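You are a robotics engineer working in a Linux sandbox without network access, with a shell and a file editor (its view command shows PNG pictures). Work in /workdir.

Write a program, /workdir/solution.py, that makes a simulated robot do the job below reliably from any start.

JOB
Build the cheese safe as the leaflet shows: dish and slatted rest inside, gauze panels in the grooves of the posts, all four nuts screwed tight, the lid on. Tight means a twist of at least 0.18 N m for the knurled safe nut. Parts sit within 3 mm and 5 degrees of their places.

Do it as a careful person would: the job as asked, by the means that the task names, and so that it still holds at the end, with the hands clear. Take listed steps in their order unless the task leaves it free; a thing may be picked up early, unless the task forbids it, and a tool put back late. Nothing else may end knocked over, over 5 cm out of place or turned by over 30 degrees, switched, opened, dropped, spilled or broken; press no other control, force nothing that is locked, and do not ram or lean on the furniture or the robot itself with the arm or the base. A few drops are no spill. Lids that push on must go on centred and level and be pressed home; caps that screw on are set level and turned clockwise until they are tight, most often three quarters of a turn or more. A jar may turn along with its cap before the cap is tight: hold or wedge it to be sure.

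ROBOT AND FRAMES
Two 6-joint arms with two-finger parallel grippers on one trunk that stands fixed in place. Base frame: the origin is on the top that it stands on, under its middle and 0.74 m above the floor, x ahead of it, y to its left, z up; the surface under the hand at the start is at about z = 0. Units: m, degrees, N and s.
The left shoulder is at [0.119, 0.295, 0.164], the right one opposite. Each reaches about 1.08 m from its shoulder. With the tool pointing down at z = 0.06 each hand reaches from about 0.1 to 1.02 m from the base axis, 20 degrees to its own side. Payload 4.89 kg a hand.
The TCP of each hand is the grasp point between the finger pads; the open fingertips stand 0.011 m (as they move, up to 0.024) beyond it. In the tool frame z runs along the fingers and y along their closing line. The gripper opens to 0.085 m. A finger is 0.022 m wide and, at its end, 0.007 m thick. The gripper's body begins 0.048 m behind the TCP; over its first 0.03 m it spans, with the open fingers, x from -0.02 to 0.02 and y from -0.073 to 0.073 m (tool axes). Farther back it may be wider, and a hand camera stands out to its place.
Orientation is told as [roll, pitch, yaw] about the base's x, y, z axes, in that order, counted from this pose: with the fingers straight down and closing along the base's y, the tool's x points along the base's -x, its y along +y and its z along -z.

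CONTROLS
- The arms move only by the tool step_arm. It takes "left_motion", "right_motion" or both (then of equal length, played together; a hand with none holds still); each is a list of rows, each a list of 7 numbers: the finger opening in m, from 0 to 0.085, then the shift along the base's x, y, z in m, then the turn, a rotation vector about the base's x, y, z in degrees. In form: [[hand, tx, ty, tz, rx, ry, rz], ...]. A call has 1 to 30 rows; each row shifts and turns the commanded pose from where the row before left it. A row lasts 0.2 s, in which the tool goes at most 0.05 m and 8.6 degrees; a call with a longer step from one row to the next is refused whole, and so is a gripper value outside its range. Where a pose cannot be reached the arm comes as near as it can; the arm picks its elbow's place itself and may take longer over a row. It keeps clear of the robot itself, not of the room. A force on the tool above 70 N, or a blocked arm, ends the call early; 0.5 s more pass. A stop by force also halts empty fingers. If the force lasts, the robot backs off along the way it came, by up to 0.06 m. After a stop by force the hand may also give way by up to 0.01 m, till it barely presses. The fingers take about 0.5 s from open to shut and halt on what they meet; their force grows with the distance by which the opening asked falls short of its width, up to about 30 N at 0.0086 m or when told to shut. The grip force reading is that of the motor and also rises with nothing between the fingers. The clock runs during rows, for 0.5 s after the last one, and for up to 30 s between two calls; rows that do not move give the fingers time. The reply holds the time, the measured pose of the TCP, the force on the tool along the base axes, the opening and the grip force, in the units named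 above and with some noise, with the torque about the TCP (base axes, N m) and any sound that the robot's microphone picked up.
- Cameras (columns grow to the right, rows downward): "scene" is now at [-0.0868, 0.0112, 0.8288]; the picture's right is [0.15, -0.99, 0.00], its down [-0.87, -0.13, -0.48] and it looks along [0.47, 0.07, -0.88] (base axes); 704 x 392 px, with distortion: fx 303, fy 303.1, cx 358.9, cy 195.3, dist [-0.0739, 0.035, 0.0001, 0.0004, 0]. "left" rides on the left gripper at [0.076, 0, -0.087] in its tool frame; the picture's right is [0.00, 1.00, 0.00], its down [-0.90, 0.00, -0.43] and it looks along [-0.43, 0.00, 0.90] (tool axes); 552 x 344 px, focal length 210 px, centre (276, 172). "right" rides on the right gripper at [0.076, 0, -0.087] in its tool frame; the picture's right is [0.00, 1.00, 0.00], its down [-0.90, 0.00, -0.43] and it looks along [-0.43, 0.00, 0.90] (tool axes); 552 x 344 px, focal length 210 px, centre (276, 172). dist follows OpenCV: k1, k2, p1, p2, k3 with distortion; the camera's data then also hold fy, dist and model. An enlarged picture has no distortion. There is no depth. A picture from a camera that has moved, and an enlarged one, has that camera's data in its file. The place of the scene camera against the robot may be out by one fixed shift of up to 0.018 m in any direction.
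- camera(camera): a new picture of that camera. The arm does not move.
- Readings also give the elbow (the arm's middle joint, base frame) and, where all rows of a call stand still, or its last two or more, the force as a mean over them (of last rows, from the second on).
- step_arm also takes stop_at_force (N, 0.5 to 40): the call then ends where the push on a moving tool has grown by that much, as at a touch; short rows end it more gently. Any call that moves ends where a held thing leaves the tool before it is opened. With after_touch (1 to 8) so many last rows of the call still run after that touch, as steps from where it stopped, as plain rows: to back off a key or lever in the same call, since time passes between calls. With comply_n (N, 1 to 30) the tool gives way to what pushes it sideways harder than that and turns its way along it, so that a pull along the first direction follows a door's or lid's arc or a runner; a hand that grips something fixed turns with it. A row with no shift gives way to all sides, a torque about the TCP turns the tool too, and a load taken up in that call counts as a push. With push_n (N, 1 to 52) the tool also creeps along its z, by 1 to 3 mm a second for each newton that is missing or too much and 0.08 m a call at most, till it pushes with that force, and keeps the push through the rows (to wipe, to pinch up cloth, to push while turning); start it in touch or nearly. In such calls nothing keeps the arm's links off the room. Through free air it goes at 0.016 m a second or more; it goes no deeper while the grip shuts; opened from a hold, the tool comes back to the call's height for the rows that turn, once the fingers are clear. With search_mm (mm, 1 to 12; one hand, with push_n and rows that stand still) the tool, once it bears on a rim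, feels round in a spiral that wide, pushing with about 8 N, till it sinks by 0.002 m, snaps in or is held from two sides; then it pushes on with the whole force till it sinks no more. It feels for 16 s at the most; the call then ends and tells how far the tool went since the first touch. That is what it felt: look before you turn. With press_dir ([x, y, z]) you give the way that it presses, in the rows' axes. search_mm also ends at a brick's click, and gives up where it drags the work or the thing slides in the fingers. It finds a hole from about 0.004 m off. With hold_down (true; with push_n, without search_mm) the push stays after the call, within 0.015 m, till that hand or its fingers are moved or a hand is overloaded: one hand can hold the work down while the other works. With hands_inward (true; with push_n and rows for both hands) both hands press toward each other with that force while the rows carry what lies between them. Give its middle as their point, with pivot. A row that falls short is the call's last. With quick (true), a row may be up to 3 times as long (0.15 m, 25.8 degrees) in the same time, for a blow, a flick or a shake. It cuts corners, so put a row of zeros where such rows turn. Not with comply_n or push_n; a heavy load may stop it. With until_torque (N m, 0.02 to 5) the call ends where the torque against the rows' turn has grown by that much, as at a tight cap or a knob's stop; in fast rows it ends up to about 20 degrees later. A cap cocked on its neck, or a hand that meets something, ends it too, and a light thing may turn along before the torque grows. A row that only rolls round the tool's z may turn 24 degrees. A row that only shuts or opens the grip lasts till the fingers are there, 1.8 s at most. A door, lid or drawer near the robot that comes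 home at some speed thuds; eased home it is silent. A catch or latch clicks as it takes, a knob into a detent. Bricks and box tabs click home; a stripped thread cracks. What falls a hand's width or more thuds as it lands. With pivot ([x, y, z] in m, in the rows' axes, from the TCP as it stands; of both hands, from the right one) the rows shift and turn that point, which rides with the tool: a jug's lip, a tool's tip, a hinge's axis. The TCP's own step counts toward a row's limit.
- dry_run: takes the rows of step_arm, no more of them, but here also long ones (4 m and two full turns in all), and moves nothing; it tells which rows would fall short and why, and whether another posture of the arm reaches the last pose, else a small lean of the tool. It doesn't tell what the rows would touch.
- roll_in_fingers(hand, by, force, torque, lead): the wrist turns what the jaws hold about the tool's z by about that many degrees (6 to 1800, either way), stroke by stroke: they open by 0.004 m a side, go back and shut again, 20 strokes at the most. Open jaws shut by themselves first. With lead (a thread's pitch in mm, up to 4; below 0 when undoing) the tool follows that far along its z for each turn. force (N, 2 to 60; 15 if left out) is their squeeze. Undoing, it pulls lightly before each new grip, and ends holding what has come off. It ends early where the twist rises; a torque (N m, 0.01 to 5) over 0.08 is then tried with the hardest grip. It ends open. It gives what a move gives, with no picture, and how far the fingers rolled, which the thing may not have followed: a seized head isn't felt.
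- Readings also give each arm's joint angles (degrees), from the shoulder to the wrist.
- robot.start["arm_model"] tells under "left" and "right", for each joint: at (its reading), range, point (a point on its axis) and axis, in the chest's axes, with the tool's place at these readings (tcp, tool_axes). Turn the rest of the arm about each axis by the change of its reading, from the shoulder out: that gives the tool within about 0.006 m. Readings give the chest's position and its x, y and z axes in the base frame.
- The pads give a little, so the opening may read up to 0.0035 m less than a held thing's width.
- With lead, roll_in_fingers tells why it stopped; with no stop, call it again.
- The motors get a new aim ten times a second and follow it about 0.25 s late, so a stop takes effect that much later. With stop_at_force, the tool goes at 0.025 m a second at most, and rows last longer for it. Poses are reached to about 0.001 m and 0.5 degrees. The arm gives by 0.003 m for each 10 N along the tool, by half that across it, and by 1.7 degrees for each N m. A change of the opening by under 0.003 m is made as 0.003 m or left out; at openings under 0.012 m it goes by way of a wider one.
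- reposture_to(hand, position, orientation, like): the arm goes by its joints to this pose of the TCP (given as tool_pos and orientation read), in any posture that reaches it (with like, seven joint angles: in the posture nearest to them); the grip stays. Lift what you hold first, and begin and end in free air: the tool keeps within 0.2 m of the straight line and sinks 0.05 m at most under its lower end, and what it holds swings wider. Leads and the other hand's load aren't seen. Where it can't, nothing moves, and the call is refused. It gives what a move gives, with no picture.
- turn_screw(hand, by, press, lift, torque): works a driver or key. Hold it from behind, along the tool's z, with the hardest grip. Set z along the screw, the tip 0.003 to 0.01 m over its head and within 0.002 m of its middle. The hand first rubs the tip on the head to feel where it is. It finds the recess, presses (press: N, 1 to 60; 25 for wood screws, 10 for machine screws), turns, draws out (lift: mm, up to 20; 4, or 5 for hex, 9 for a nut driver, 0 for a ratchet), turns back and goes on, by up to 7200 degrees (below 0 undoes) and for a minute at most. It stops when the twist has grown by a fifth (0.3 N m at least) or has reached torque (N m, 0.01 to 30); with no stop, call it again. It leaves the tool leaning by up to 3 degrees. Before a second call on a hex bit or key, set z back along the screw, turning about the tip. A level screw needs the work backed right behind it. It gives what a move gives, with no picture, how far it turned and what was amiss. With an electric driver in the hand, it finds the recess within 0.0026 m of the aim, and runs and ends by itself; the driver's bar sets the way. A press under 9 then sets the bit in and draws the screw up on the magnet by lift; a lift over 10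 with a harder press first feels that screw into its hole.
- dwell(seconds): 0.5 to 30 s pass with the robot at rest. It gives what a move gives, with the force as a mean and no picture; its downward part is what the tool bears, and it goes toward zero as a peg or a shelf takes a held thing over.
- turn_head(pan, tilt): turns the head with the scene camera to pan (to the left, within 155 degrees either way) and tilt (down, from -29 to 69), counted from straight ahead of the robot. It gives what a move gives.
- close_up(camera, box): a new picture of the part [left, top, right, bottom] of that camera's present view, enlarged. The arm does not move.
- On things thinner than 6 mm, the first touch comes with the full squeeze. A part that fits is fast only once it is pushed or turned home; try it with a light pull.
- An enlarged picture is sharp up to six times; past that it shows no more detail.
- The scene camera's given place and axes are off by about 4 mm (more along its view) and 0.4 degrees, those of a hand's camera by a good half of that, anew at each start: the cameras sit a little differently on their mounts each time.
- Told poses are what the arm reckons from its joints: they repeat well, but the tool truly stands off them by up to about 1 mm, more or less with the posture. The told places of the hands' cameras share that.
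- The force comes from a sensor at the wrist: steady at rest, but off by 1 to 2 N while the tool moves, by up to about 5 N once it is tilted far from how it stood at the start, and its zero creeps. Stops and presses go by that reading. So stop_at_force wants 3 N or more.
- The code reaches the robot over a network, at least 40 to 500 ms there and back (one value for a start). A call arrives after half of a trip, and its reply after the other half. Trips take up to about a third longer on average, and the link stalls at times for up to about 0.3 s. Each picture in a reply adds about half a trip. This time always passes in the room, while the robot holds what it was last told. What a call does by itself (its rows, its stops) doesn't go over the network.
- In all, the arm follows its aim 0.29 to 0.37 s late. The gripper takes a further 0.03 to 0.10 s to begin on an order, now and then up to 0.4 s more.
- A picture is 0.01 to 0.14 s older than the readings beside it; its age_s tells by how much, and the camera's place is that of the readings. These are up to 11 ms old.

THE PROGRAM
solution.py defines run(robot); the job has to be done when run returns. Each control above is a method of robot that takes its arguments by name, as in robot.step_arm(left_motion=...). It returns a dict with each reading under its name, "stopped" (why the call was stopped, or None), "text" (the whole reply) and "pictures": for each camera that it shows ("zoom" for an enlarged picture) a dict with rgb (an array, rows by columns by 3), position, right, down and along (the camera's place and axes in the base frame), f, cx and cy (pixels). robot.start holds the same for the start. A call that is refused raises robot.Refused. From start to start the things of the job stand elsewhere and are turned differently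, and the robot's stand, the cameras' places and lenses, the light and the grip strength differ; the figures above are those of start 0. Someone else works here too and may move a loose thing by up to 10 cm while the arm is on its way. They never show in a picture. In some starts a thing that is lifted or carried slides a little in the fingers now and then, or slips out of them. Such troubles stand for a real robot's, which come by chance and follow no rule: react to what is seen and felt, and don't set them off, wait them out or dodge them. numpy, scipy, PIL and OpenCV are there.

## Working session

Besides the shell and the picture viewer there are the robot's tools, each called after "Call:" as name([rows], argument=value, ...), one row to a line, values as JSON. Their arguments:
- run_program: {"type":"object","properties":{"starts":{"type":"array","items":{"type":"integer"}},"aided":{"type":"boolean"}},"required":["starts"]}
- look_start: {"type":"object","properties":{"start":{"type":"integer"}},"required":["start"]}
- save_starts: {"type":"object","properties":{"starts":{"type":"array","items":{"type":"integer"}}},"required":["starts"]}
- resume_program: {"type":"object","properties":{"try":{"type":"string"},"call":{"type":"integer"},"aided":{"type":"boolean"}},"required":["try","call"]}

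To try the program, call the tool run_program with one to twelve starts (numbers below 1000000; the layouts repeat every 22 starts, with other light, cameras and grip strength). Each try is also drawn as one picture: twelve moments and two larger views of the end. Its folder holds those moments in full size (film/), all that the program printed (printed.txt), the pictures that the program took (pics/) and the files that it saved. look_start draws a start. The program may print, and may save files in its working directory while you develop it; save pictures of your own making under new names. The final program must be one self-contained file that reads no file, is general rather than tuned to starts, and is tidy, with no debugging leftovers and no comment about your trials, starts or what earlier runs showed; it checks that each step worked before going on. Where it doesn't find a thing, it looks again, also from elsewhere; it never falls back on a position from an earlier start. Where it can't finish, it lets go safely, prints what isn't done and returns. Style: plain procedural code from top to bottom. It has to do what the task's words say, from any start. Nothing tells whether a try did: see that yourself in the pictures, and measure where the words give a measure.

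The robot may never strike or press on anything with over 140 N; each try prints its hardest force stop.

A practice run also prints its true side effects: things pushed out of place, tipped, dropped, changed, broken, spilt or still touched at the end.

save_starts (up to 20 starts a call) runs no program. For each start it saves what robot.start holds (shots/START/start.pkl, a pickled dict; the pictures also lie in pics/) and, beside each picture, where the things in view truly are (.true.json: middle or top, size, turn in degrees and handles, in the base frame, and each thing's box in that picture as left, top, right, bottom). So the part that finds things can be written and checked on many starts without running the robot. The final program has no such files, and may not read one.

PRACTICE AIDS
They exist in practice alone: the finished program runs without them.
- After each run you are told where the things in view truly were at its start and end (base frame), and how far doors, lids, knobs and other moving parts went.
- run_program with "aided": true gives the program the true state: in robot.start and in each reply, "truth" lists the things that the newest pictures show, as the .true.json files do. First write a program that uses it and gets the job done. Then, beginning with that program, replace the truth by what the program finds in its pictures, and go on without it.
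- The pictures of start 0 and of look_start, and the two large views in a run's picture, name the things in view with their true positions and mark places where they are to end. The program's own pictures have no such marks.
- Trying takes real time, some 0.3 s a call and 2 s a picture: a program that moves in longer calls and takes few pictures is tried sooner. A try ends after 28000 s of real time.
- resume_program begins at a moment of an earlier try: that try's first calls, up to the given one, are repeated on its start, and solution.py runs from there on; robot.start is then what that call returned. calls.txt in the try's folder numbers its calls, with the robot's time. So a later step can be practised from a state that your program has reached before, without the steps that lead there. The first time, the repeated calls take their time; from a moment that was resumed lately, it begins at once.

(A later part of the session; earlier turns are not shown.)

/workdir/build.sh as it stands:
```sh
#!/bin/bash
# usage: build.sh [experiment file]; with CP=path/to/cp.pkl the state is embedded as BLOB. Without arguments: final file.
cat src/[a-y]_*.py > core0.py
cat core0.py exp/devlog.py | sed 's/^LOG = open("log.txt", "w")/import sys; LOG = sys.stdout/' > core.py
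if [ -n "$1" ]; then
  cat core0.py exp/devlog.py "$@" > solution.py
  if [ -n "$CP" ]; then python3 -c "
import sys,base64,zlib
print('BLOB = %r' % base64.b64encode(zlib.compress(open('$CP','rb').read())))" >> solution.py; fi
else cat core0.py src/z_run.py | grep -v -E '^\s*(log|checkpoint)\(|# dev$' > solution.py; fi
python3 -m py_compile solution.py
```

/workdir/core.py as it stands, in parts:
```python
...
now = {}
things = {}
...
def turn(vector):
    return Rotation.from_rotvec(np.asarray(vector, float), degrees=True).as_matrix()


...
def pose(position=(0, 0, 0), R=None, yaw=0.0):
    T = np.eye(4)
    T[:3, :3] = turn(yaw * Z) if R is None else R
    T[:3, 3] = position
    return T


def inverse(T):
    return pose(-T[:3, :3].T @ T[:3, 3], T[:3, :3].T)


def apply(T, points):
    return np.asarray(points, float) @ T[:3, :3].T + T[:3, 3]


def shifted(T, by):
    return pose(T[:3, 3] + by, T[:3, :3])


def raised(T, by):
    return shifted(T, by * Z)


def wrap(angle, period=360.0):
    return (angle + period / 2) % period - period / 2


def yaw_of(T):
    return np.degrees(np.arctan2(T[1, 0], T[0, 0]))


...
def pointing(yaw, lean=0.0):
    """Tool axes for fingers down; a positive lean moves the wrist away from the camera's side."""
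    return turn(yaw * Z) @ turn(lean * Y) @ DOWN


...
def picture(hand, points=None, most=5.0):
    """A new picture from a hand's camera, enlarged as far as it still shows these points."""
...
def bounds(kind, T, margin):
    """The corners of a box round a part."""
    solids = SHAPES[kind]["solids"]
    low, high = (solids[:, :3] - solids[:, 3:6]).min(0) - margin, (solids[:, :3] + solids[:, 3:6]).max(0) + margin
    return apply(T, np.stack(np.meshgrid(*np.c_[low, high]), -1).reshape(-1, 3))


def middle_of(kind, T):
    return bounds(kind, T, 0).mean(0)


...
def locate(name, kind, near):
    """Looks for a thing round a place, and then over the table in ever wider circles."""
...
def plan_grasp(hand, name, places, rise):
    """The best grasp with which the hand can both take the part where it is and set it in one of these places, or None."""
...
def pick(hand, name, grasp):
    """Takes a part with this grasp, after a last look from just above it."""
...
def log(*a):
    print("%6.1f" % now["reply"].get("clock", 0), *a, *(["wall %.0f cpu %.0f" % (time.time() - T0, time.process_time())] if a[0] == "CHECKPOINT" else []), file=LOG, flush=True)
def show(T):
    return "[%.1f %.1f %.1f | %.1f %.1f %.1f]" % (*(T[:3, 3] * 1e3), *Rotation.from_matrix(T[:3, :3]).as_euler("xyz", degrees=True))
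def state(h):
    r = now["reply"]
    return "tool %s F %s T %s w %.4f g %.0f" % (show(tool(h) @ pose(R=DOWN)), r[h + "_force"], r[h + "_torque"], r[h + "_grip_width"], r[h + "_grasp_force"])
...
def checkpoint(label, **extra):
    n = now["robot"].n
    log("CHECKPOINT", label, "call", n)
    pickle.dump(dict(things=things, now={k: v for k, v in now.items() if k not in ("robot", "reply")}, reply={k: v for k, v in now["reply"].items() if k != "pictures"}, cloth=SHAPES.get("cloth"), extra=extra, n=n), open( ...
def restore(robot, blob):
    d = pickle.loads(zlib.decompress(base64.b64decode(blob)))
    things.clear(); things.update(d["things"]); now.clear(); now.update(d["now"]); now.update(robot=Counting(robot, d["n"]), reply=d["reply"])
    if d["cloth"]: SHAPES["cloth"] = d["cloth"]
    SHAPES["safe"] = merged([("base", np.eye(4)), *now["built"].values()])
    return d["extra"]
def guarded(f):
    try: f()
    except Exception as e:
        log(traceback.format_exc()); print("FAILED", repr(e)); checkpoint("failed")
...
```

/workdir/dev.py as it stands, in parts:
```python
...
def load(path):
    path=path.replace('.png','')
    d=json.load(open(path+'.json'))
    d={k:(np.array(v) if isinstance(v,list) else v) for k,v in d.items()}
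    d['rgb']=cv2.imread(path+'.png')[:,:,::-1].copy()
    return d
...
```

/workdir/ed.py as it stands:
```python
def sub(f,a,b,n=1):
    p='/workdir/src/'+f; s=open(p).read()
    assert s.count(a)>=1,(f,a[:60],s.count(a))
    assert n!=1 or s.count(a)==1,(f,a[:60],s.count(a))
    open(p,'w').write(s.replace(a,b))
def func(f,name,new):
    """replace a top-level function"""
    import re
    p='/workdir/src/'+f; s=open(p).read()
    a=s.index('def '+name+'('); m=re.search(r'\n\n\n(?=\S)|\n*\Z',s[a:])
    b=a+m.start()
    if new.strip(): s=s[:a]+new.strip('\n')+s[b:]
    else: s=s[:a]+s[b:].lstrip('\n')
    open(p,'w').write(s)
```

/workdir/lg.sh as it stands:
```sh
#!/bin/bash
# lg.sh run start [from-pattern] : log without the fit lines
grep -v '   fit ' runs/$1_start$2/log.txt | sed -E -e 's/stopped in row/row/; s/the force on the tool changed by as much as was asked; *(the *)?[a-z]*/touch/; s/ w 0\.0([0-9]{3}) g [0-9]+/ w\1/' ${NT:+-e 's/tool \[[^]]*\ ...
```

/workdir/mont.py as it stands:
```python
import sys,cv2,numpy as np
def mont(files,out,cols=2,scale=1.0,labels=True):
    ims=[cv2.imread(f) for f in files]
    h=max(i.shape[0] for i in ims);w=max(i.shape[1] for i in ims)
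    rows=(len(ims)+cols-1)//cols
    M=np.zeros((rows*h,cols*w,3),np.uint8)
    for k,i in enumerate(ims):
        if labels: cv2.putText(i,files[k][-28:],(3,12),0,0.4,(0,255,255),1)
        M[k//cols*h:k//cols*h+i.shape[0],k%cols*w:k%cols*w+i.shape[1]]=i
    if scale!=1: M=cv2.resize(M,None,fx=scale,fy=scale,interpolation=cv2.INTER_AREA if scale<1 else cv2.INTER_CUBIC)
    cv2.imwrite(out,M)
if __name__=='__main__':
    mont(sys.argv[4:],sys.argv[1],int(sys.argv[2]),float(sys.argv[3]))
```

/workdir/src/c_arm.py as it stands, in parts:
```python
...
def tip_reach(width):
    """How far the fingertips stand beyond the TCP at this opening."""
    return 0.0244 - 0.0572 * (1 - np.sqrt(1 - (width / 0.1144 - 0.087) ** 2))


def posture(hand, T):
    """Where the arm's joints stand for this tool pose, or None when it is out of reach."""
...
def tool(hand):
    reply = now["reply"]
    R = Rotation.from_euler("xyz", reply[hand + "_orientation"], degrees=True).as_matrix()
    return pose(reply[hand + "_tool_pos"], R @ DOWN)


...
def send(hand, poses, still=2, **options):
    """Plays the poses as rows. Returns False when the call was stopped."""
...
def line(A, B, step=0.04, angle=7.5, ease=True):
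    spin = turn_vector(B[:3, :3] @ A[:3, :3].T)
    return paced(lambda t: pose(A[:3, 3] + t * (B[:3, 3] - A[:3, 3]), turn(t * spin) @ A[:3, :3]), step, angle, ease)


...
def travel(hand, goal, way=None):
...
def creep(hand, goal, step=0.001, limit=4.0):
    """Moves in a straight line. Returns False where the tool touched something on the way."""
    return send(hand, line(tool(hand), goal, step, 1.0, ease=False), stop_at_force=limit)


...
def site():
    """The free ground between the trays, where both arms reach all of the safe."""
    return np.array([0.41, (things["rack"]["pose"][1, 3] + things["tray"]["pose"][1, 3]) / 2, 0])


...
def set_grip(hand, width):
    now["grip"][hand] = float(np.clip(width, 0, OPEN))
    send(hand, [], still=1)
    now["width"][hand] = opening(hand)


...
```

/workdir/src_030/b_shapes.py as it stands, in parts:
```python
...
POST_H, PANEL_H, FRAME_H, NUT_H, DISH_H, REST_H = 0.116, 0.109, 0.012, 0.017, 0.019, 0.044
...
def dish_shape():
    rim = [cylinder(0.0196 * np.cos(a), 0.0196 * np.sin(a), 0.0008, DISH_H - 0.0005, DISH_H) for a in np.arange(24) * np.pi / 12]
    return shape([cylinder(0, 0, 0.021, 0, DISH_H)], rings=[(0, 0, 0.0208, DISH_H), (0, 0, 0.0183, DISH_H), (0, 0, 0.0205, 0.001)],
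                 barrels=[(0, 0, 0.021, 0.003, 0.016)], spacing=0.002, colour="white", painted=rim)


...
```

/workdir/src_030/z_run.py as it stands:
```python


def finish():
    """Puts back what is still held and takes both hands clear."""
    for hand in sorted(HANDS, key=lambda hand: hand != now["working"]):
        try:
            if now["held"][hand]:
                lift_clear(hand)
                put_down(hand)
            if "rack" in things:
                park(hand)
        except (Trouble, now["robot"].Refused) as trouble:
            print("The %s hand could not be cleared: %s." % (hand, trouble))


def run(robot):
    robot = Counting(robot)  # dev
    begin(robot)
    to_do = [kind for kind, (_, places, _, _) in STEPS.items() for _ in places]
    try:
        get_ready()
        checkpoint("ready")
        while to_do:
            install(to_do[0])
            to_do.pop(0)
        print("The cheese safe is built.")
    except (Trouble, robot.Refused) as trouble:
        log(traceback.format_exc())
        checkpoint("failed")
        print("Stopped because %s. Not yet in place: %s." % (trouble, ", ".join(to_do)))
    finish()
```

```bash
cd /workdir; NT=1 ./lg.sh 030 238 SLIP | head -50; ls runs/030_start238/cp_*; ls runs/030_start238/pics/*.png | tail -32 | xargs -n1 basename | tr '\n' ' '
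```

```text
 417.0 SLIP post 6 F [-0.4, 0.1, -0.3] T [-0.02, -0.03, 0.02] w000 row 18 (left hand): the held thing left the tool; None
 417.0 TROUBLE the post 6 slipped out of the fingers
 417.0 CHECKPOINT trouble post 6 call 191 wall 1856 cpu 44
 434.0 spots []
 434.0 option [440.4 210.5 37.5 | -99.2 19.1 89.8] 0.26 gap -9.6
 434.0 inspected post 6 2 [325.8 204.8 20.0 | -65.3 68.9 -63.9] 0.26 hunt 0.50
 445.6 spots []
 445.6 option [342.2 111.3 55.5 | 109.1 -28.8 170.1] 0.29 gap -8.8
 445.6 inspected post 6 2 [343.1 222.4 22.3 | 59.2 -55.9 25.8] 0.29 hunt 0.50
 457.9 option [343.2 68.1 27.3 | 84.8 -20.0 -180.0] 0.19 gap -3.1
 457.9 inspected post 6 2 [343.2 68.1 27.3 | 84.8 -20.0 -180.0] 0.19 hunt 0.43
 471.1 spots []
 471.1 option [490.9 210.6 24.2 | -78.3 16.5 89.8] 0.58 gap -5.1
 471.1 inspected post 6 2 [490.9 210.6 24.2 | -78.3 16.5 89.8] 0.58 hunt 0.55
 483.4 option [375.3 205.0 26.7 | 25.2 85.3 24.9] 0.26 gap -5.7
 483.4 inspected post 6 2 [375.3 205.0 26.7 | 25.2 85.3 24.9] 0.26 hunt 0.44
 496.5 spots []
 496.5 option [410.3 175.7 65.4 | -85.3 -79.7 175.1] 0.37 gap -5.0
 496.5 inspected post 6 2 [410.3 175.7 65.4 | -85.3 -79.7 175.1] 0.37 hunt 0.56
 508.7 option [405.0 162.8 113.8 | 108.6 -21.9 -8.3] 0.20 gap 12.5
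 508.7 inspected post 6 2 [402.7 52.1 79.4 | 51.6 -61.6 -146.3] 0.20 hunt 0.51
 520.6 spots []
 520.6 option [448.2 176.1 66.5 | -107.3 -82.4 -163.0] 0.30 gap -8.1
 520.6 inspected post 6 2 [447.9 60.2 61.9 | 87.7 7.2 179.6] 0.30 hunt 0.49
 532.4 option [439.5 43.9 64.9 | 89.9 -65.4 -179.9] 0.30 gap -5.6
 532.4 inspected post 6 2 [439.5 43.9 64.9 | 89.9 -65.4 -179.9] 0.30 hunt 0.48
 545.7 spots []
 545.7 option [211.0 463.2 84.1 | -165.4 -40.0 -100.0] 0.06 gap -4.9
 545.7 inspected post 6 2 [227.4 387.0 -1.8 | 41.0 11.2 179.6] 0.06 hunt 0.21
 558.1 spots []
 558.1 option [532.1 566.3 -0.5 | -83.0 -0.7 179.6] 0.17 gap -11.1
 558.1 inspected post 6 2 [532.1 566.3 -0.5 | -83.0 -0.7 179.6] 0.17 hunt 0.31
 572.0 spots []
 572.0 option [184.1 154.3 19.9 | -57.4 17.6 -75.4] 0.09 gap 14.1
 572.0 inspected post 6 2 [184.1 154.3 19.9 | -57.4 17.6 -75.4] 0.09 hunt 0.15
 584.2 spots []
 584.2 option [69.0 46.3 224.0 | -57.0 18.7 -168.6] 0.38 gap 1.8
 584.2 inspected post 6 2 [69.0 46.3 224.0 | -57.0 18.7 -168.6] 0.38 hunt 0.08
 597.2 option [44.8 -29.8 440.6 | 174.4 36.6 170.2] 0.33 gap -8.9
 597.2 inspected post 6 2 [114.6 -30.4 348.0 | -36.7 -4.5 83.5] 0.33 hunt 0.24
 612.5 spots []
 612.5 option [283.5 677.8 101.9 | -161.6 32.1 57.6] 0.00 gap 6.3
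 612.5 inspected post 6 2 [221.2 648.1 8.7 | -33.5 15.5 -42.5] 0.00 hunt 0.04
 626.6 spots []
 626.6 option [441.5 128.5 67.2 | 86.0 -33.0 0.0] 0.35 gap -2.7
 626.6 inspected post 6 2 [441.5 128.5 67.2 | 86.0 -33.0 0.0] 0.35 hunt 0.55
 639.2 option [444.9 141.0 49.5 | 78.2 -6.3 0.0] 0.29 gap -15.5
 639.2 inspected post 6 2 [444.9 141.0 49.5 | 78.2 -6.3 0.0] 0.29 hunt 0.51
 652.8 spots []
 652.8 option [382.8 -225.3 70.5 | -167.8 -69.2 77.9] 0.37 gap -7.9
runs/030_start238/cp_111.pkl
runs/030_start238/cp_118.pkl
runs/030_start238/cp_136.pkl
runs/030_start238/cp_151.pkl
runs/030_start238/cp_169.pkl
runs/030_start238/cp_180.pkl
runs/030_start238/cp_191.pkl
runs/030_start238/cp_316.pkl
runs/030_start238/cp_50.pkl
runs/030_start238/cp_74.pkl
runs/030_start238/cp_81.pkl
262_zoom.png 265_zoom.png 268_zoom.png 271_zoom.png 275_zoom.png 278_zoom.png 281_zoom.png 284_zoom.png 288_zoom.png 291_zoom.png 294_zoom.png 297_zoom.png 300_zoom.png 304_left.png 307_zoom.png 310_zoom.png 313_zoom.png 316_zoom.png 320_zoom.png 323_zoom.png 326_zoom.png 329_zoom.png 333_zoom.png 336_zoom.png 339_zoom.png 342_zoom.png 345_zoom.png 348_left.png 352_zoom.png 355_zoom.png 358_zoom.png 361_left.png 
```

```bash
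cd /workdir; ls runs/030_start238/pics/*.png | sed -n '/2[0-6][0-9]_/p' | xargs -n1 basename | tr '\n' ' '; sed -n '188,204p' runs/030_start238/calls.txt; cd runs/030_start238/pics; python3 - <<'E'
import glob,json
for f in sorted(glob.glob('2[0-9][0-9]_*.json'))[-22:]:
    d=json.load(open(f)); print(f,[round(v,3) for v in d['position']],round(d['f']), d.get('clock'))
E
```

```text
200_zoom.png 201_zoom.png 202_zoom.png 203_zoom.png 214_left.png 215_zoom.png 219_zoom.png 221_zoom.png 233_zoom.png 236_zoom.png 239_zoom.png 242_zoom.png 245_zoom.png 249_zoom.png 252_zoom.png 255_zoom.png 258_zoom.png 262_zoom.png 265_zoom.png 268_zoom.png 188 407.4 s step_arm
189 408.9 s step_arm
190 412.1 s step_arm
191 417.0 s step_arm
192 418.6 s step_arm
193 421.5 s step_arm
194 422.4 s dry_run
195 425.9 s step_arm
196 426.3 s close_up
197 427.6 s dry_run
198 430.2 s step_arm
199 430.6 s close_up
200 431.6 s dry_run
201 434.0 s step_arm
202 434.4 s close_up
203 439.5 s dry_run
204 441.9 s step_arm
221_zoom.json [0.273, 0.365, 0.227] 624 None
233_zoom.json [0.406, 0.109, 0.379] 278 None
236_zoom.json [0.387, 0.294, 0.36] 256 None
239_zoom.json [0.27, 0.334, 0.333] 301 None
242_zoom.json [0.311, 0.323, 0.36] 267 None
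245_zoom.json [0.189, 0.321, 0.333] 263 None
249_zoom.json [0.338, 0.171, 0.252] 333 None
252_zoom.json [0.405, 0.115, 0.235] 354 None
255_zoom.json [0.511, 0.32, 0.361] 298 None
258_zoom.json [0.389, 0.32, 0.333] 263 None
262_zoom.json [0.429, 0.211, 0.248] 332 None
265_zoom.json [0.474, 0.285, 0.232] 365 None
268_zoom.json [0.312, 0.117, 0.36] 269 None
271_zoom.json [0.189, 0.121, 0.333] 266 None
275_zoom.json [0.404, 0.116, 0.278] 353 None
278_zoom.json [0.325, 0.118, 0.262] 485 None
281_zoom.json [0.511, 0.12, 0.36] 299 None
284_zoom.json [0.388, 0.12, 0.333] 265 None
288_zoom.json [0.442, 0.118, 0.277] 458 None
291_zoom.json [0.363, 0.118, 0.26] 486 None
294_zoom.json [0.319, 0.511, 0.359] 280 None
297_zoom.json [0.298, 0.645, 0.335] 264 None
```

```bash
cd /workdir/runs/030_start238/pics; python3 /workdir/mont.py /workdir/v/a.png 2 1.5 236_zoom.png 239_zoom.png 255_zoom.png 258_zoom.png
```

```text
(no output)
```

View /workdir/v/a.png

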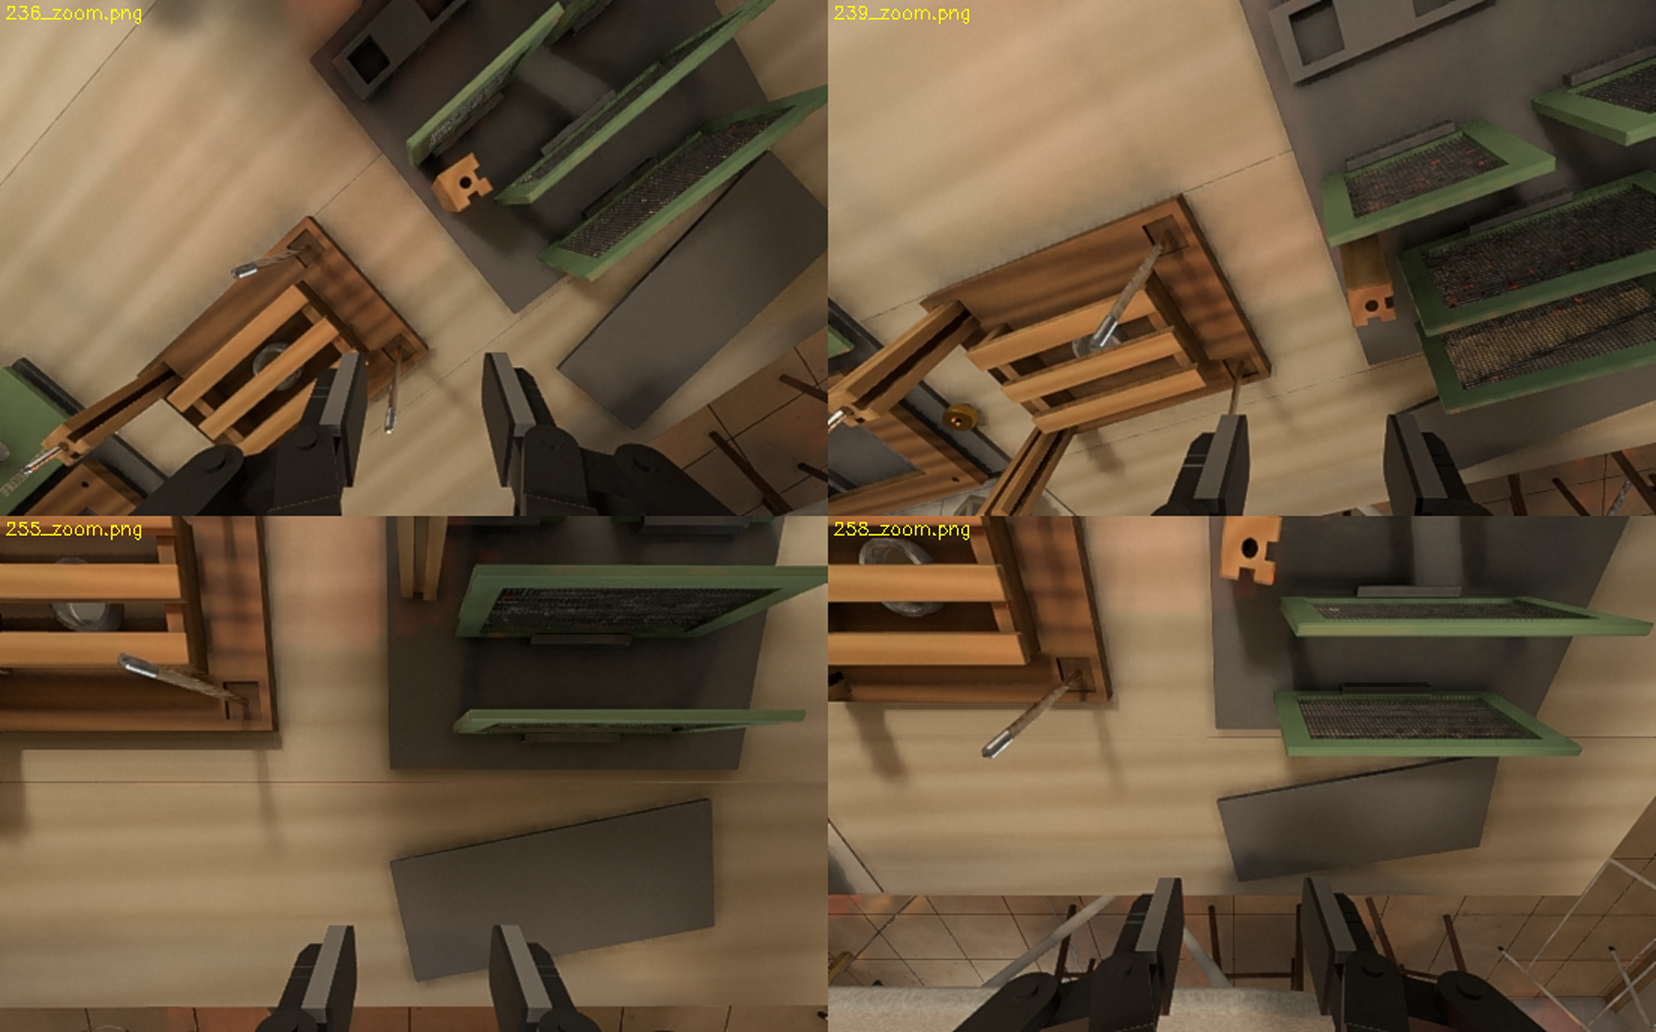

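```bash
cd /workdir; python3 - <<'E'
from ed import *
sub('b_shapes.py',"rings=[(0, 0, 0.0208, DISH_H), (0, 0, 0.0183, DISH_H), (0, 0, 0.0205, 0.001)]","rings=[(0, 0, 0.0208, DISH_H - 0.0003), (0, 0, 0.0177, DISH_H), (0, 0, 0.0205, 0.001)]")
E
cat > exp/f1.py <<'E'
def run(robot):
    restore(robot, BLOB)
    def tr(word):
        picture("left"); log([(t["centre"], t["yaw"], t["tilt"], t.get("foot_top_z")) for t in now["robot"].last["truth"] if word in t["name"]])
    def body():
        h, name = "left", "short 2"
        pick(h, name, plan_grasp(h, name, [things[name]["pose"]], 0.04))
        P = pose((0.16, site()[1], 0.012), turn(35 * Y) @ turn(90 * Z))
        goal = P @ inverse(now["held"][h]["pose"])
        travel(h, raised(goal, 0.03)); creep(h, raised(goal, -0.008), 0.003)
        now["held"][h] = None
        set_grip(h, 0.05); send(h, line(tool(h), raised(tool(h), 0.1)))
        now["keep"] = True
        locate(name, "short", (0.22, site()[1]))
        tr("short")
        checkpoint("flat")
        T = things[name]["pose"]
        up = np.sign(T[2, 1])
        def over(x, z, depth, width, yaw):
            p = apply(T, (x, up * (0.003 - depth), z))
            return pose(p + tip_reach(width) * Z, pointing(yaw))
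        yaw0 = np.degrees(np.arctan2(T[1, 0], T[0, 0]))
        pan = posture(h, over(0, 0.05, 0, 0, 0))["pan"]
        yaw = pan + wrap(yaw0 - pan, 180)
        set_grip(h, 0)
        for x, z in ((0, 0.0545), (0, 0.107), (0, 0.125)):
            G = over(x, z, 0, 0, yaw)
            travel(h, raised(G, 0.03)) if z < 0.06 else send(h, line(tool(h), raised(G, 0.03)))
            send(h, line(tool(h), raised(G, 0.006)))
            creep(h, raised(G, -0.012), 0.001, 4.0)
            log("touch", x, z, "%.1f" % ((tool(h) - G)[2, 3] * 1e3), state(h))
            send(h, line(tool(h), raised(G, 0.03)))
        set_grip(h, 0.026)
        G = over(0, 0.102, 0, 0.026, yaw)
        send(h, line(tool(h), raised(G, 0.02))); picture(h, bounds("short", T, 0.01))
        send(h, line(tool(h), raised(G, 0.004)))
        creep(h, raised(G, -0.012), 0.001, 4.0)
        log("touch", "%.1f" % ((tool(h) - G)[2, 3] * 1e3), state(h))
        checkpoint("down")
        set_grip(h, 0); log("closed", state(h)); picture(h)
        send(h, line(tool(h), raised(tool(h), 0.05), 0.005)); log("lifted", state(h)); tr("short")
        send(h, line(tool(h), raised(tool(h), 0.15))); 
        A = tool(h); s = np.sign(apply(inverse(A), middle_of("short", T))[1])
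        for a in (55, -55, 0):
            send(h, line(tool(h), pose(A[:3, 3], A[:3, :3] @ turn(a * X)))); log("tilted", a, state(h)); tr("short")
    guarded(body)
E
CP=runs/030_start232/cp_50.pkl ./build.sh exp/f1.py
```

```text
(no output)
```

Call:
resume_program(try="030_start232", call=50, aided=true)

```text
start 232: the program ran to its end; ended at 206 s after 54 calls; force stops 0; side effects: none; picture: runs/031_start232/film.png
truly, at the start (base frame, m): cheese safe base middle [0.167, 0.071, 0.08], turned -102.0 degrees; grooved safe post middle [0.225, 0.402, 0.066], turned 90.0 degrees; grooved safe post middle [0.225, 0.336, 0.066], turned 90.0 degrees; long gauze panel middle [0.375, 0.435, 0.063], turned -90.0 degrees; long gauze panel middle [0.44, 0.435, 0.063], turned -90.0 degrees; short gauze panel middle [0.305, 0.504, 0.063], turned -90.0 degrees; short gauze panel middle [0.305, 0.366, 0.063], turned -90.0 degrees; little vinegar dish middle [0.6, 0.366, 0.018], turned 94.0 degrees; slatted cheese rest middle [0.554, 0.484, 0.03], turned -92.0 degrees; safe top frame middle [0.386, -0.235, 0.024], turned -90.0 degrees; cheese safe lid middle [0.242, -0.183, 0.03], turned -90.0 degrees; knurled safe nut middle [0.117, -0.251, 0.009], turned 101.0 degrees; knurled safe nut middle [0.225, -0.342, 0.017], turned -102.0 degrees; knurled safe nut middle [0.271, -0.297, 0.017], turned -90.0 degrees; knurled safe nut middle [0.271, -0.349, 0.017], turned -90.0 degrees; cheese safe leaflet middle [0.577, -0.31, 0.133], turned -90.0 degrees
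truly, at the end (base frame, m): cheese safe base middle [0.411, 0.099, 0.08], turned -90.0 degrees; grooved safe post middle [0.225, 0.534, 0.066], turned 90.0 degrees; grooved safe post middle [0.225, 0.468, 0.066], turned 90.0 degrees; grooved safe post middle [0.225, 0.402, 0.066], turned 90.0 degrees; grooved safe post middle [0.225, 0.336, 0.066], turned 90.0 degrees; long gauze panel middle [0.375, 0.435, 0.063], turned -90.0 degrees; long gauze panel middle [0.44, 0.435, 0.063], turned -90.0 degrees; short gauze panel middle [0.305, 0.504, 0.063], turned -90.0 degrees; short gauze panel middle [0.207, 0.1, 0.003], turned -93.0 degrees; little vinegar dish middle [0.6, 0.366, 0.018], turned 94.0 degrees; slatted cheese rest middle [0.554, 0.484, 0.03], turned -92.0 degrees; safe top frame middle [0.386, -0.235, 0.024], turned -90.0 degrees; cheese safe lid middle [0.242, -0.183, 0.03], turned -90.0 degrees; knurled safe nut middle [0.117, -0.251, 0.009], turned 101.0 degrees; knurled safe nut middle [0.225, -0.342, 0.017], turned -102.0 degrees; knurled safe nut middle [0.271, -0.297, 0.017], turned -90.0 degrees
```

```bash
cd /workdir; cat runs/031_start232/printed.txt; ./lg.sh 031 232; ls runs/031_start232 runs/031_start232/pics | tr '\n' ' '
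```

```text
 115.5 plan short 2 cost 0.93 [0.0 0.0 116.4 | 0.0 0.0 0.0]
 125.4 at grasp short 2 True [0.3 1.3 0.1 | -0.1 -0.2 -0.3] tool [304.1 365.4 123.9 | 0.3 -0.5 90.7] F [-0.5, -0.2, 0.5] T [0.04, -0.09, -0.01] w221
 126.5 closed tool [304.2 365.4 123.9 | 0.1 -0.5 90.7] F [-0.1, -0.2, 0.6] T [0.07, -0.16, -0.05] w061
 144.7 spots []
 144.7 option [149.7 103.2 2.1 | -88.6 0.5 -92.8] 0.57 gap -1.3
 144.7 inspected short 2 2 [149.7 103.2 2.1 | -88.6 0.5 -92.8] 0.57 hunt 0.47
 144.7 kept k_001_short2.pkl
 153.7 option [149.9 103.0 2.3 | -89.5 -0.1 -92.8] 0.54 gap -0.7
 153.7 inspected short 2 2 [149.9 103.0 2.3 | -89.5 -0.1 -92.8] 0.54 hunt 0.47
 153.7 kept k_002_short2.pkl
 153.7 [([0.305, 0.504, 0.063], -90.0, 0, [0.008, 0.117]), ([0.204, 0.1, 0.003], -93.0, 90, [0.0, 0.006])]
 153.7 CHECKPOINT flat call 75 wall 648 cpu 11
 166.6 STOP row 9 (left hand): touch tool [203.4 100.6 29.6 | 0.3 0.0 -92.6] F [-0.2, 0.0, 1.2] T [-0.03, -0.05, 0.0] w000 
 166.6 touch 0 0.0545 -0.4 tool [203.4 100.6 29.6 | 0.3 0.0 -92.6] F [-0.2, 0.0, 1.2] T [-0.03, -0.05, 0.0] w000
 173.6 STOP row 9 (left hand): touch tool [256.2 98.1 29.7 | 0.2 -0.2 -92.6] F [-0.8, 0.3, 2.2] T [0.05, -0.05, 0.0] w000 
 173.6 touch 0 0.107 -0.8 tool [256.2 98.1 29.7 | 0.2 -0.2 -92.6] F [-0.8, 0.3, 2.2] T [0.05, -0.05, 0.0] w000
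 181.2 STOP row 15 (left hand): touch [274.4 97.4 23.6 | -0.3 0.0 -92.6] F [-0.7, 0.0, 0.8] T [0.02, -0.1, -0.01] w000 
 181.2 touch 0 0.125 -7.0 tool [274.4 97.4 23.6 | -0.3 0.0 -92.6] F [-0.7, 0.0, 0.8] T [0.02, -0.1, -0.01] w000
 188.6 STOP row 8 (left hand): touch tool [251.6 97.5 29.5 | -0.1 -0.1 -92.6] F [-0.5, 0.2, 1.2] T [0.03, -0.09, -0.02] w259 
 188.6 touch -0.6 tool [251.6 97.5 29.5 | -0.1 -0.1 -92.6] F [-0.5, 0.2, 1.2] T [0.03, -0.09, -0.02] w259
 188.6 CHECKPOINT down call 93 wall 744 cpu 11
 189.7 closed tool [251.6 97.5 29.9 | -0.1 -0.1 -92.6] F [0.0, -0.2, 0.4] T [0.05, -0.01, -0.01] w000
 193.2 lifted tool [251.4 97.6 78.6 | -0.1 -0.1 -92.6] F [-0.5, 0.0, 0.4] T [0.01, -0.08, -0.02] w000
 193.2 [([0.305, 0.504, 0.063], -90.0, 0, [0.008, 0.117]), ([0.207, 0.1, 0.003], -93.0, 90, [0.0, 0.006])]
 198.2 tilted 55 tool [251.4 97.4 229.4 | -55.1 -0.3 -92.6] F [0.3, 0.1, 0.0] T [0.13, 0.0, 0.05] w000
 198.2 [([0.305, 0.504, 0.063], -90.0, 0, [0.008, 0.117]), ([0.207, 0.1, 0.003], -93.0, 90, [0.0, 0.006])]
 202.5 tilted -55 tool [251.2 97.1 229.0 | 55.0 0.1 -92.2] F [-1.2, 0.1, 0.4] T [-0.09, -0.03, -0.03] w000
 202.5 [([0.305, 0.504, 0.063], -90.0, 0, [0.008, 0.117]), ([0.207, 0.1, 0.003], -93.0, 90, [0.0, 0.006])]
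 205.5 tilted 0 tool [251.1 97.9 229.5 | -0.1 -0.2 -92.4] F [0.0, 0.1, 0.1] T [0.0, -0.02, -0.01] w000
 205.5 [([0.305, 0.504, 0.063], -90.0, 0, [0.008, 0.117]), ([0.207, 0.1, 0.003], -93.0, 90, [0.0, 0.006])]
runs/031_start232: calls.txt cp_75.pkl cp_93.pkl film film.png k_001_short2.pkl k_002_short2.pkl log.txt pics printed.txt solution.py  runs/031_start232/pics: 071_zoom.json 071_zoom.png 084_zoom.json 084_zoom.png 088_zoom.json 088_zoom.png 091_zoom.json 091_zoom.png 095_zoom.json 095_zoom.png 096_left.json 096_left.png 115_zoom.json 115_zoom.png 119_left.json 119_left.png 121_left.json 121_left.png 125_left.json 125_left.png 127_left.json 127_left.png 129_left.json 129_left.png 
```

```bash
cd /workdir
cat > exp/f2.py <<'E'
def run(robot):
    restore(robot, BLOB)
    def tr(word):
        picture("left"); L = [t for t in now["robot"].last["truth"] if word in t["name"] and t["centre"][1] < 0.4]
        log([(t["centre"], t["yaw"], t["tilt"], t.get("foot_top_z")) for t in L]); return L
    def body():
        h, name = "left", "short 2"
        T = things[name]["pose"]; mid = middle_of("short", T); yaw0 = yaw_of(T)
        log("rack", show(things["rack"]["pose"]), "mid", mid, yaw0)
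        # corner pinch
        d = turn((yaw0 + 180 + 45) * Z) @ X
        corner = mid * (1, 1, 0) + d * 0.077
        set_grip(h, 0.085)
        G = pose(corner - d * 0.022 + (tip_reach(0.066) + 0.0015) * Z, pointing(yaw0 + 45))
        travel(h, raised(G, 0.03)); creep(h, G, 0.003)
        set_grip(h, 0.0); log("corner", state(h)); tr("short")
        send(h, line(tool(h), raised(tool(h), 0.03), 0.005)); log("lifted", state(h)); L = tr("short")
        set_grip(h, 0.06)
        send(h, line(tool(h), raised(tool(h), 0.1))); t = tr("short")[0]
        mid, yaw0 = np.array(t["centre"]), t["yaw"]
        # drag
        wall = things["rack"]["pose"][1, 3] - 0.135
        G = pose(mid * (1, 1, 0) + (0.006 + tip_reach(0.06)) * Z, pointing(yaw0))
        travel(h, raised(G, 0.02)); creep(h, raised(G, -0.005), 0.002, 4.0); log("on it", state(h))
        A = tool(h); B = pose((0.24, wall - 0.0545 + 0.003, A[2, 3]), pointing(yaw0 + wrap(0 - yaw0, 180)))
        M = pose((0.22, wall - 0.09, A[2, 3]), B[:3, :3])
        ok = send(h, line(A, M, 0.01, 5) + line(M, B, 0.006), push_n=6.0); log("dragged", ok, state(h))
        send(h, line(tool(h), raised(tool(h), 0.1))); t = tr("short")[0]
        checkpoint("at wall")
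        # tip
        x = t["centre"][0]
        def at(theta, r, lean):
            a = np.radians(theta)
            edge = np.array([x, wall - 0.006 * np.sin(a) - r * np.cos(a) + 0.003 * np.sin(a), r * np.sin(a) + 0.003 * np.cos(a)])
            R = turn(lean * X) @ pointing(0)
            return pose(edge - R @ (0, 0.007, tip_reach(0)), R)
        set_grip(h, 0)
        travel(h, raised(at(0, 0.122, 10), 0.04)); creep(h, at(0, 0.122, 10), 0.003)
        creep(h, at(0, 0.10, 10), 0.001, 5.0); log("pushed", state(h), show(inverse(at(0, 0.109, 10)) @ tool(h)))
        r = 0.109 - (tool(h) - at(0, 0.109, 10))[1, 3] - 0.001
        for k in range(6):
            way = [at(a, r, 10 - a * 20 / 90) for a in np.linspace(15 * k, 15 * k + 15, 7)[1:]]
            ok = send(h, way); log("tip", 15 * k + 15, ok, state(h)); tr("short")
        send(h, line(tool(h), raised(tool(h), 0.004), 0.001) , still=0); send(h, line(tool(h), raised(tool(h), 0.08))); tr("short")
        checkpoint("tipped")
    guarded(body)
E
CP=runs/031_start232/cp_75.pkl ./build.sh exp/f2.py
```

```text
(no output)
```

Call:
resume_program(try="031_start232", call=75, aided=true)

```text
start 232: the program ran to its end; ended at 211 s after 34 calls; force stops 1, the hardest at 70 N; side effects: none; picture: runs/032_start232/film.png
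truly, at the start (base frame, m): cheese safe base middle [0.167, 0.071, 0.08], turned -102.0 degrees; grooved safe post middle [0.225, 0.402, 0.066], turned 90.0 degrees; grooved safe post middle [0.225, 0.336, 0.066], turned 90.0 degrees; long gauze panel middle [0.375, 0.435, 0.063], turned -90.0 degrees; long gauze panel middle [0.44, 0.435, 0.063], turned -90.0 degrees; short gauze panel middle [0.305, 0.504, 0.063], turned -90.0 degrees; short gauze panel middle [0.305, 0.366, 0.063], turned -90.0 degrees; little vinegar dish middle [0.6, 0.366, 0.018], turned 94.0 degrees; slatted cheese rest middle [0.554, 0.484, 0.03], turned -92.0 degrees; safe top frame middle [0.386, -0.235, 0.024], turned -90.0 degrees; cheese safe lid middle [0.242, -0.183, 0.03], turned -90.0 degrees; knurled safe nut middle [0.117, -0.251, 0.009], turned 101.0 degrees; knurled safe nut middle [0.225, -0.342, 0.017], turned -102.0 degrees; knurled safe nut middle [0.271, -0.297, 0.017], turned -90.0 degrees; knurled safe nut middle [0.271, -0.349, 0.017], turned -90.0 degrees; cheese safe leaflet middle [0.577, -0.31, 0.133], turned -90.0 degrees
truly, at the end (base frame, m): cheese safe base middle [0.411, 0.099, 0.08], turned -90.0 degrees; grooved safe post middle [0.225, 0.534, 0.066], turned 90.0 degrees; grooved safe post middle [0.225, 0.468, 0.066], turned 90.0 degrees; grooved safe post middle [0.225, 0.402, 0.066], turned 90.0 degrees; grooved safe post middle [0.225, 0.336, 0.066], turned 90.0 degrees; long gauze panel middle [0.375, 0.435, 0.063], turned -90.0 degrees; long gauze panel middle [0.44, 0.435, 0.063], turned -90.0 degrees; short gauze panel middle [0.305, 0.504, 0.063], turned -90.0 degrees; short gauze panel middle [0.232, 0.231, 0.003], turned -4.0 degrees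; little vinegar dish middle [0.6, 0.366, 0.018], turned 94.0 degrees; slatted cheese rest middle [0.554, 0.484, 0.03], turned -92.0 degrees; safe top frame middle [0.386, -0.235, 0.024], turned -90.0 degrees; cheese safe lid middle [0.242, -0.183, 0.03], turned -90.0 degrees; knurled safe nut middle [0.117, -0.251, 0.009], turned 101.0 degrees; knurled safe nut middle [0.225, -0.342, 0.017], turned -102.0 degrees; knurled safe nut middle [0.271, -0.297, 0.017], turned -90.0 degrees
```

```bash
cd /workdir; cat runs/032_start232/printed.txt; ./lg.sh 032 232
```

```text
 153.7 rack [329.8 436.0 -0.5 | 0.3 0.2 0.3] mid [0.20431047 0.10036936 0.00281656] -92.76286226420787
 166.1 STOP HARD row 1 (left hand): the force on the tool passed its limit at 70 N (the readings are from after the stop); the commanded pose is now the measured one tool [167.6 140.9 25.5 | 0.1 0.0 -
 166.1 corner tool [167.6 140.9 25.5 | 0.1 0.0 -47.8] F [0.9, -1.6, 3.4] T [0.09, 0.02, -0.01] w000
 166.1 [([0.233, 0.08, 0.003], -87.0, 90, [0.0, 0.006])]
 169.1 lifted tool [167.4 140.7 53.7 | 0.2 0.3 -47.8] F [-0.3, 0.1, 0.6] T [-0.01, -0.06, -0.03] w000
 169.1 [([0.233, 0.08, 0.003], -87.0, 90, [0.0, 0.006])]
 172.5 [([0.233, 0.08, 0.003], -87.0, 90, [0.0, 0.006])]
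 178.1 STOP row 13 (left hand): touch [233.5 80.3 24.5 | -0.1 0.3 -87.0] F [-0.7, 0.7, 1.4] T [-0.05, -0.07, 0.0] w605 
 178.1 on it tool [233.5 80.3 24.5 | -0.1 0.3 -87.0] F [-0.7, 0.7, 1.4] T [-0.05, -0.07, 0.0] w605
 183.5 dragged True tool [230.2 231.4 24.4 | -0.1 -0.1 -0.1] F [-3.1, -1.7, 6.4] T [-0.04, -0.01, -0.01] w608
 185.4 [([0.233, 0.229, 0.003], -4.0, 90, [0.0, 0.006])]
 185.4 CHECKPOINT at wall call 90 wall 290 cpu 1
 192.0 STOP row 15 (left hand): touch [233.1 168.2 28.7 | 9.9 -0.2 -0.1] F [-0.7, 0.0, 1.4] T [-0.02, -0.13, -0.03] w000 
 194.5 STOP row 10 (left hand): touch [233.4 176.1 29.6 | 9.9 -0.3 -0.1] F [-0.8, 0.9, 4.2] T [0.07, -0.14, -0.03] w000 
 194.5 pushed tool [233.4 176.1 29.6 | 9.9 -0.3 -0.1] F [-0.8, 0.9, 4.2] T [0.07, -0.14, -0.03] w000 [-0.4 -4.0 -4.8 | 0.1 -0.3 0.0]
 196.8 tip 15 True tool [233.1 180.2 53.7 | 6.8 0.4 -0.1] F [-0.6, -0.1, 0.2] T [0.05, -0.09, -0.05] w000
 196.8 [([0.232, 0.231, 0.003], -4.0, 90, [0.0, 0.006])]
 199.1 tip 30 True tool [233.1 193.7 82.3 | 3.1 -0.1 0.1] F [-0.6, 0.0, 0.0] T [0.02, -0.1, -0.02] w000
 199.1 [([0.232, 0.231, 0.003], -4.0, 90, [0.0, 0.006])]
 201.5 tip 45 True tool [232.2 212.1 105.6 | 0.2 -0.3 0.1] F [-0.6, -0.4, 0.1] T [0.07, -0.09, -0.02] w000
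 201.5 [([0.232, 0.231, 0.003], -4.0, 90, [0.0, 0.006])]
 203.9 tip 60 True tool [233.6 236.6 124.0 | -3.6 0.0 0.1] F [-0.3, -0.7, -0.1] T [0.12, -0.07, -0.01] w000
 203.9 [([0.232, 0.231, 0.003], -4.0, 90, [0.0, 0.006])]
 206.2 tip 75 True tool [232.9 265.0 134.4 | -6.6 -0.1 -0.2] F [-0.4, -0.1, -0.2] T [0.04, -0.07, -0.01] w000
 206.2 [([0.232, 0.231, 0.003], -4.0, 90, [0.0, 0.006])]
 207.7 tip 90 True tool [233.1 278.6 137.4 | -8.1 0.6 -0.1] F [-0.3, 0.0, 0.1] T [-0.01, -0.08, 0.0] w000
 207.7 [([0.232, 0.231, 0.003], -4.0, 90, [0.0, 0.006])]
 211.3 [([0.232, 0.231, 0.003], -4.0, 90, [0.0, 0.006])]
 211.3 CHECKPOINT tipped call 109 wall 411 cpu 1
```

```bash
cd /workdir; sed -n '84,92p' runs/032_start232/calls.txt
cat > exp/f3.py <<'E'
def run(robot):
    restore(robot, BLOB)
    def tr(word):
        picture("left"); L = [t for t in now["robot"].last["truth"] if word in t["name"] and t["centre"][1] < 0.34]
        log([(t["centre"], t["yaw"], t["tilt"], t.get("foot_top_z")) for t in L]); return L
    def body():
        h, name = "left", "short 2"
        wall = things["rack"]["pose"][1, 3] - 0.135
        t = tr("short")[0]
        G = pose(np.array(t["centre"]) * (1, 1, 0) + (0.006 + tip_reach(0.06)) * Z, pointing(0))
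        travel(h, raised(G, 0.01)); creep(h, raised(G, -0.005), 0.002, 4.0); log("on it", state(h))
        A = tool(h)
        send(h, line(A, shifted(A, 0.012 * Y), 0.003), push_n=6.0); log(now["reply"]["text"][:400], state(h))
        send(h, line(tool(h), raised(tool(h), 0.05))); t = tr("short")[0]
        x = t["centre"][0]
        def at(theta, r, lean):
            a = np.radians(theta)
            edge = np.array([x, wall - 0.006 * np.sin(a) - r * np.cos(a) + 0.003 * np.sin(a), r * np.sin(a) + 0.003 * np.cos(a)])
            R = turn(lean * X) @ pointing(0)
            return pose(edge - R @ (0, -0.007, tip_reach(0)), R)
        set_grip(h, 0)
        S = at(0, 0.13, 10)
        log("tool", show(S), show(pose(apply(S, (0, 0.007, tip_reach(0))))))
        def at(theta, r, lean):
            a = np.radians(theta)
            edge = np.array([x, wall - 0.006 * np.sin(a) - r * np.cos(a) + 0.003 * np.sin(a), r * np.sin(a) + 0.003 * np.cos(a)])
            R = turn(lean * X) @ pointing(0)
            return pose(edge - R @ (0, 0.007, tip_reach(0)), R)
        travel(h, raised(at(0, 0.13, 5), 0.03)); creep(h, at(0, 0.13, 5), 0.003)
        creep(h, at(0, 0.10, 5), 0.001, 5.0); log("pushed", state(h), show(inverse(at(0, 0.109, 5)) @ tool(h))); tr("short")
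        checkpoint("pushed", x=x)
        r = 0.109 - (tool(h) - at(0, 0.109, 5))[1, 3] - 0.001
        for k in range(6):
            way = [at(a, r, 5 - a * 15 / 90) for a in np.linspace(15 * k, 15 * k + 15, 7)[1:]]
            ok = send(h, way); log("tip", 15 * k + 15, ok, state(h)); tr("short")
        send(h, line(tool(h), raised(tool(h), 0.004), 0.001) , still=0); send(h, line(tool(h), raised(tool(h), 0.08))); tr("short")
        checkpoint("tipped")
    guarded(body)
E
CP=runs/032_start232/cp_90.pkl ./build.sh exp/f3.py
```

```text
84 172.5 s step_arm
85 172.6 s camera
86 174.9 s step_arm
87 178.1 s step_arm
88 183.5 s step_arm
89 185.4 s step_arm
90 185.4 s camera
91 186.7 s step_arm
92 188.4 s step_arm
```

Call:
resume_program(try="032_start232", call=90, aided=true)

```text
start 232: the program ran to its end; ended at 222 s after 27 calls; force stops 1, the hardest at 70 N; side effects: none; picture: runs/033_start232/film.png
truly, at the start (base frame, m): cheese safe base middle [0.167, 0.071, 0.08], turned -102.0 degrees; grooved safe post middle [0.225, 0.402, 0.066], turned 90.0 degrees; grooved safe post middle [0.225, 0.336, 0.066], turned 90.0 degrees; long gauze panel middle [0.375, 0.435, 0.063], turned -90.0 degrees; long gauze panel middle [0.44, 0.435, 0.063], turned -90.0 degrees; short gauze panel middle [0.305, 0.504, 0.063], turned -90.0 degrees; short gauze panel middle [0.305, 0.366, 0.063], turned -90.0 degrees; little vinegar dish middle [0.6, 0.366, 0.018], turned 94.0 degrees; slatted cheese rest middle [0.554, 0.484, 0.03], turned -92.0 degrees; safe top frame middle [0.386, -0.235, 0.024], turned -90.0 degrees; cheese safe lid middle [0.242, -0.183, 0.03], turned -90.0 degrees; knurled safe nut middle [0.117, -0.251, 0.009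], turned 101.0 degrees; knurled safe nut middle [0.225, -0.342, 0.017], turned -102.0 degrees; knurled safe nut middle [0.271, -0.297, 0.017], turned -90.0 degrees; knurled safe nut middle [0.271, -0.349, 0.017], turned -90.0 degrees; cheese safe leaflet middle [0.577, -0.31, 0.133], turned -90.0 degrees
truly, at the end (base frame, m): cheese safe base middle [0.411, 0.099, 0.08], turned -90.0 degrees; grooved safe post middle [0.227, 0.544, 0.066], turned 90.0 degrees; grooved safe post middle [0.227, 0.478, 0.066], turned 89.0 degrees; grooved safe post middle [0.226, 0.412, 0.066], turned 89.0 degrees; grooved safe post middle [0.226, 0.346, 0.066], turned 90.0 degrees; long gauze panel middle [0.377, 0.444, 0.063], turned -91.0 degrees; long gauze panel middle [0.442, 0.443, 0.063], turned -91.0 degrees; short gauze panel middle [0.307, 0.513, 0.063], turned -90.0 degrees; short gauze panel middle [0.231, 0.255, 0.003], turned -1.0 degrees; little vinegar dish middle [0.6, 0.366, 0.018], turned 94.0 degrees; slatted cheese rest middle [0.554, 0.484, 0.03], turned -92.0 degrees; safe top frame middle [0.386, -0.235, 0.024], turned -90.0 degrees; cheese safe lid middle [0.242, -0.183, 0.03], turned -90.0 degrees; knurled safe nut middle [0.117, -0.251, 0.009], turned 101.0 degrees; knurled safe nut middle [0.225, -0.342, 0.017], turned -102.0 degrees; knurled safe nut middle [0.271, -0.297, 0.017], turned -90.0 degrees
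```

```bash
cd /workdir; cat runs/033_start232/printed.txt; W=500 ./lg.sh 033 232
```

```text
 185.4 [([0.233, 0.229, 0.003], -4.0, 90, [0.0, 0.006])]
 189.3 STOP row 8 (left hand): touch tool [233.0 229.0 24.6 | 0.0 0.0 -0.1] F [0.1, -0.2, 1.4] T [0.04, -0.02, -0.01] w605 
 189.3 on it tool [233.0 229.0 24.6 | 0.0 0.0 -0.1] F [0.1, -0.2, 1.4] T [0.04, -0.02, -0.01] w605
 190.8 clock: 190.8
left_tool_pos: [0.2335, 0.2355, 0.0246]
left_orientation: [0.0, -0.1, -0.1]
left_force: [-0.3, -2.7, 5.8]
left_torque: [-0.03, -0.06, 0.0]
left_grip_width: 0.0608
left_grasp_force: 2.2
left_joint angles: [14.9, -18.9, 0.0, 158.8, 139.9, 90.0, 14.8]
left_elbow: [-0.0751, 0.449, 0.5659]
left hand out of reach, approached as far as the arm can: row 4 (row 4: the arm would meet the robot' tool [233.5 235.5 24.6 | -0.0 -0.1 -0.1] F [-0.3, -2.7, 5.8] T [-0.03, -0.06, 0.0] w608
 192.4 [([0.233, 0.235, 0.003], -4.0, 90, [0.0, 0.006])]
 193.7 tool [233.0 173.7 28.0 | 170.0 0.0 180.0] [233.0 184.8 5.4 | 0.0 0.0 0.0]
 206.4 pushed tool [233.1 192.8 26.0 | 5.1 0.5 -0.1] F [-0.9, -2.9, 0.3] T [0.0, -0.04, -0.03] w000 [-0.1 9.8 1.3 | -0.1 0.5 0.1]
 206.4 [([0.232, 0.255, 0.003], 0.0, 90, [0.0, 0.006])]
 206.4 CHECKPOINT pushed call 102 wall 241 cpu 1
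 208.7 tip 15 True tool [232.8 197.7 52.3 | 2.6 -0.2 0.4] F [-0.6, 0.0, -0.2] T [0.02, -0.11, -0.02] w000
 208.7 [([0.231, 0.255, 0.003], -1.0, 90, [0.0, 0.006])]
 211.0 tip 30 True tool [233.3 206.9 75.5 | -0.1 0.4 -0.1] F [-0.3, 0.1, -0.3] T [-0.01, -0.06, -0.03] w000
 211.0 [([0.231, 0.255, 0.003], -1.0, 90, [0.0, 0.006])]
 213.4 tip 45 True tool [232.2 223.9 96.5 | -2.2 -0.4 -0.1] F [-0.5, 0.4, -0.4] T [-0.06, -0.09, -0.02] w000
 213.4 [([0.231, 0.255, 0.003], -1.0, 90, [0.0, 0.006])]
 215.7 tip 60 True tool [233.1 244.4 111.0 | -5.2 0.1 0.2] F [-0.2, -0.1, -0.5] T [0.03, -0.05, -0.01] w000
 215.7 [([0.231, 0.255, 0.003], -1.0, 90, [0.0, 0.006])]
 217.7 tip 75 True tool [232.8 264.7 119.2 | -7.3 0.3 -0.1] F [-0.3, -0.1, -0.1] T [0.03, -0.06, -0.01] w000
 217.7 [([0.231, 0.255, 0.003], -1.0, 90, [0.0, 0.006])]
 218.6 tip 90 True tool [232.8 264.8 119.2 | -7.3 0.3 -0.1] F [-0.1, -0.3, -0.3] T [0.05, -0.04, -0.02] w000
 218.6 [([0.231, 0.255, 0.003], -1.0, 90, [0.0, 0.006])]
 222.2 [([0.231, 0.255, 0.003], -1.0, 90, [0.0, 0.006])]
 222.2 CHECKPOINT tipped call 117 wall 326 cpu 1
```

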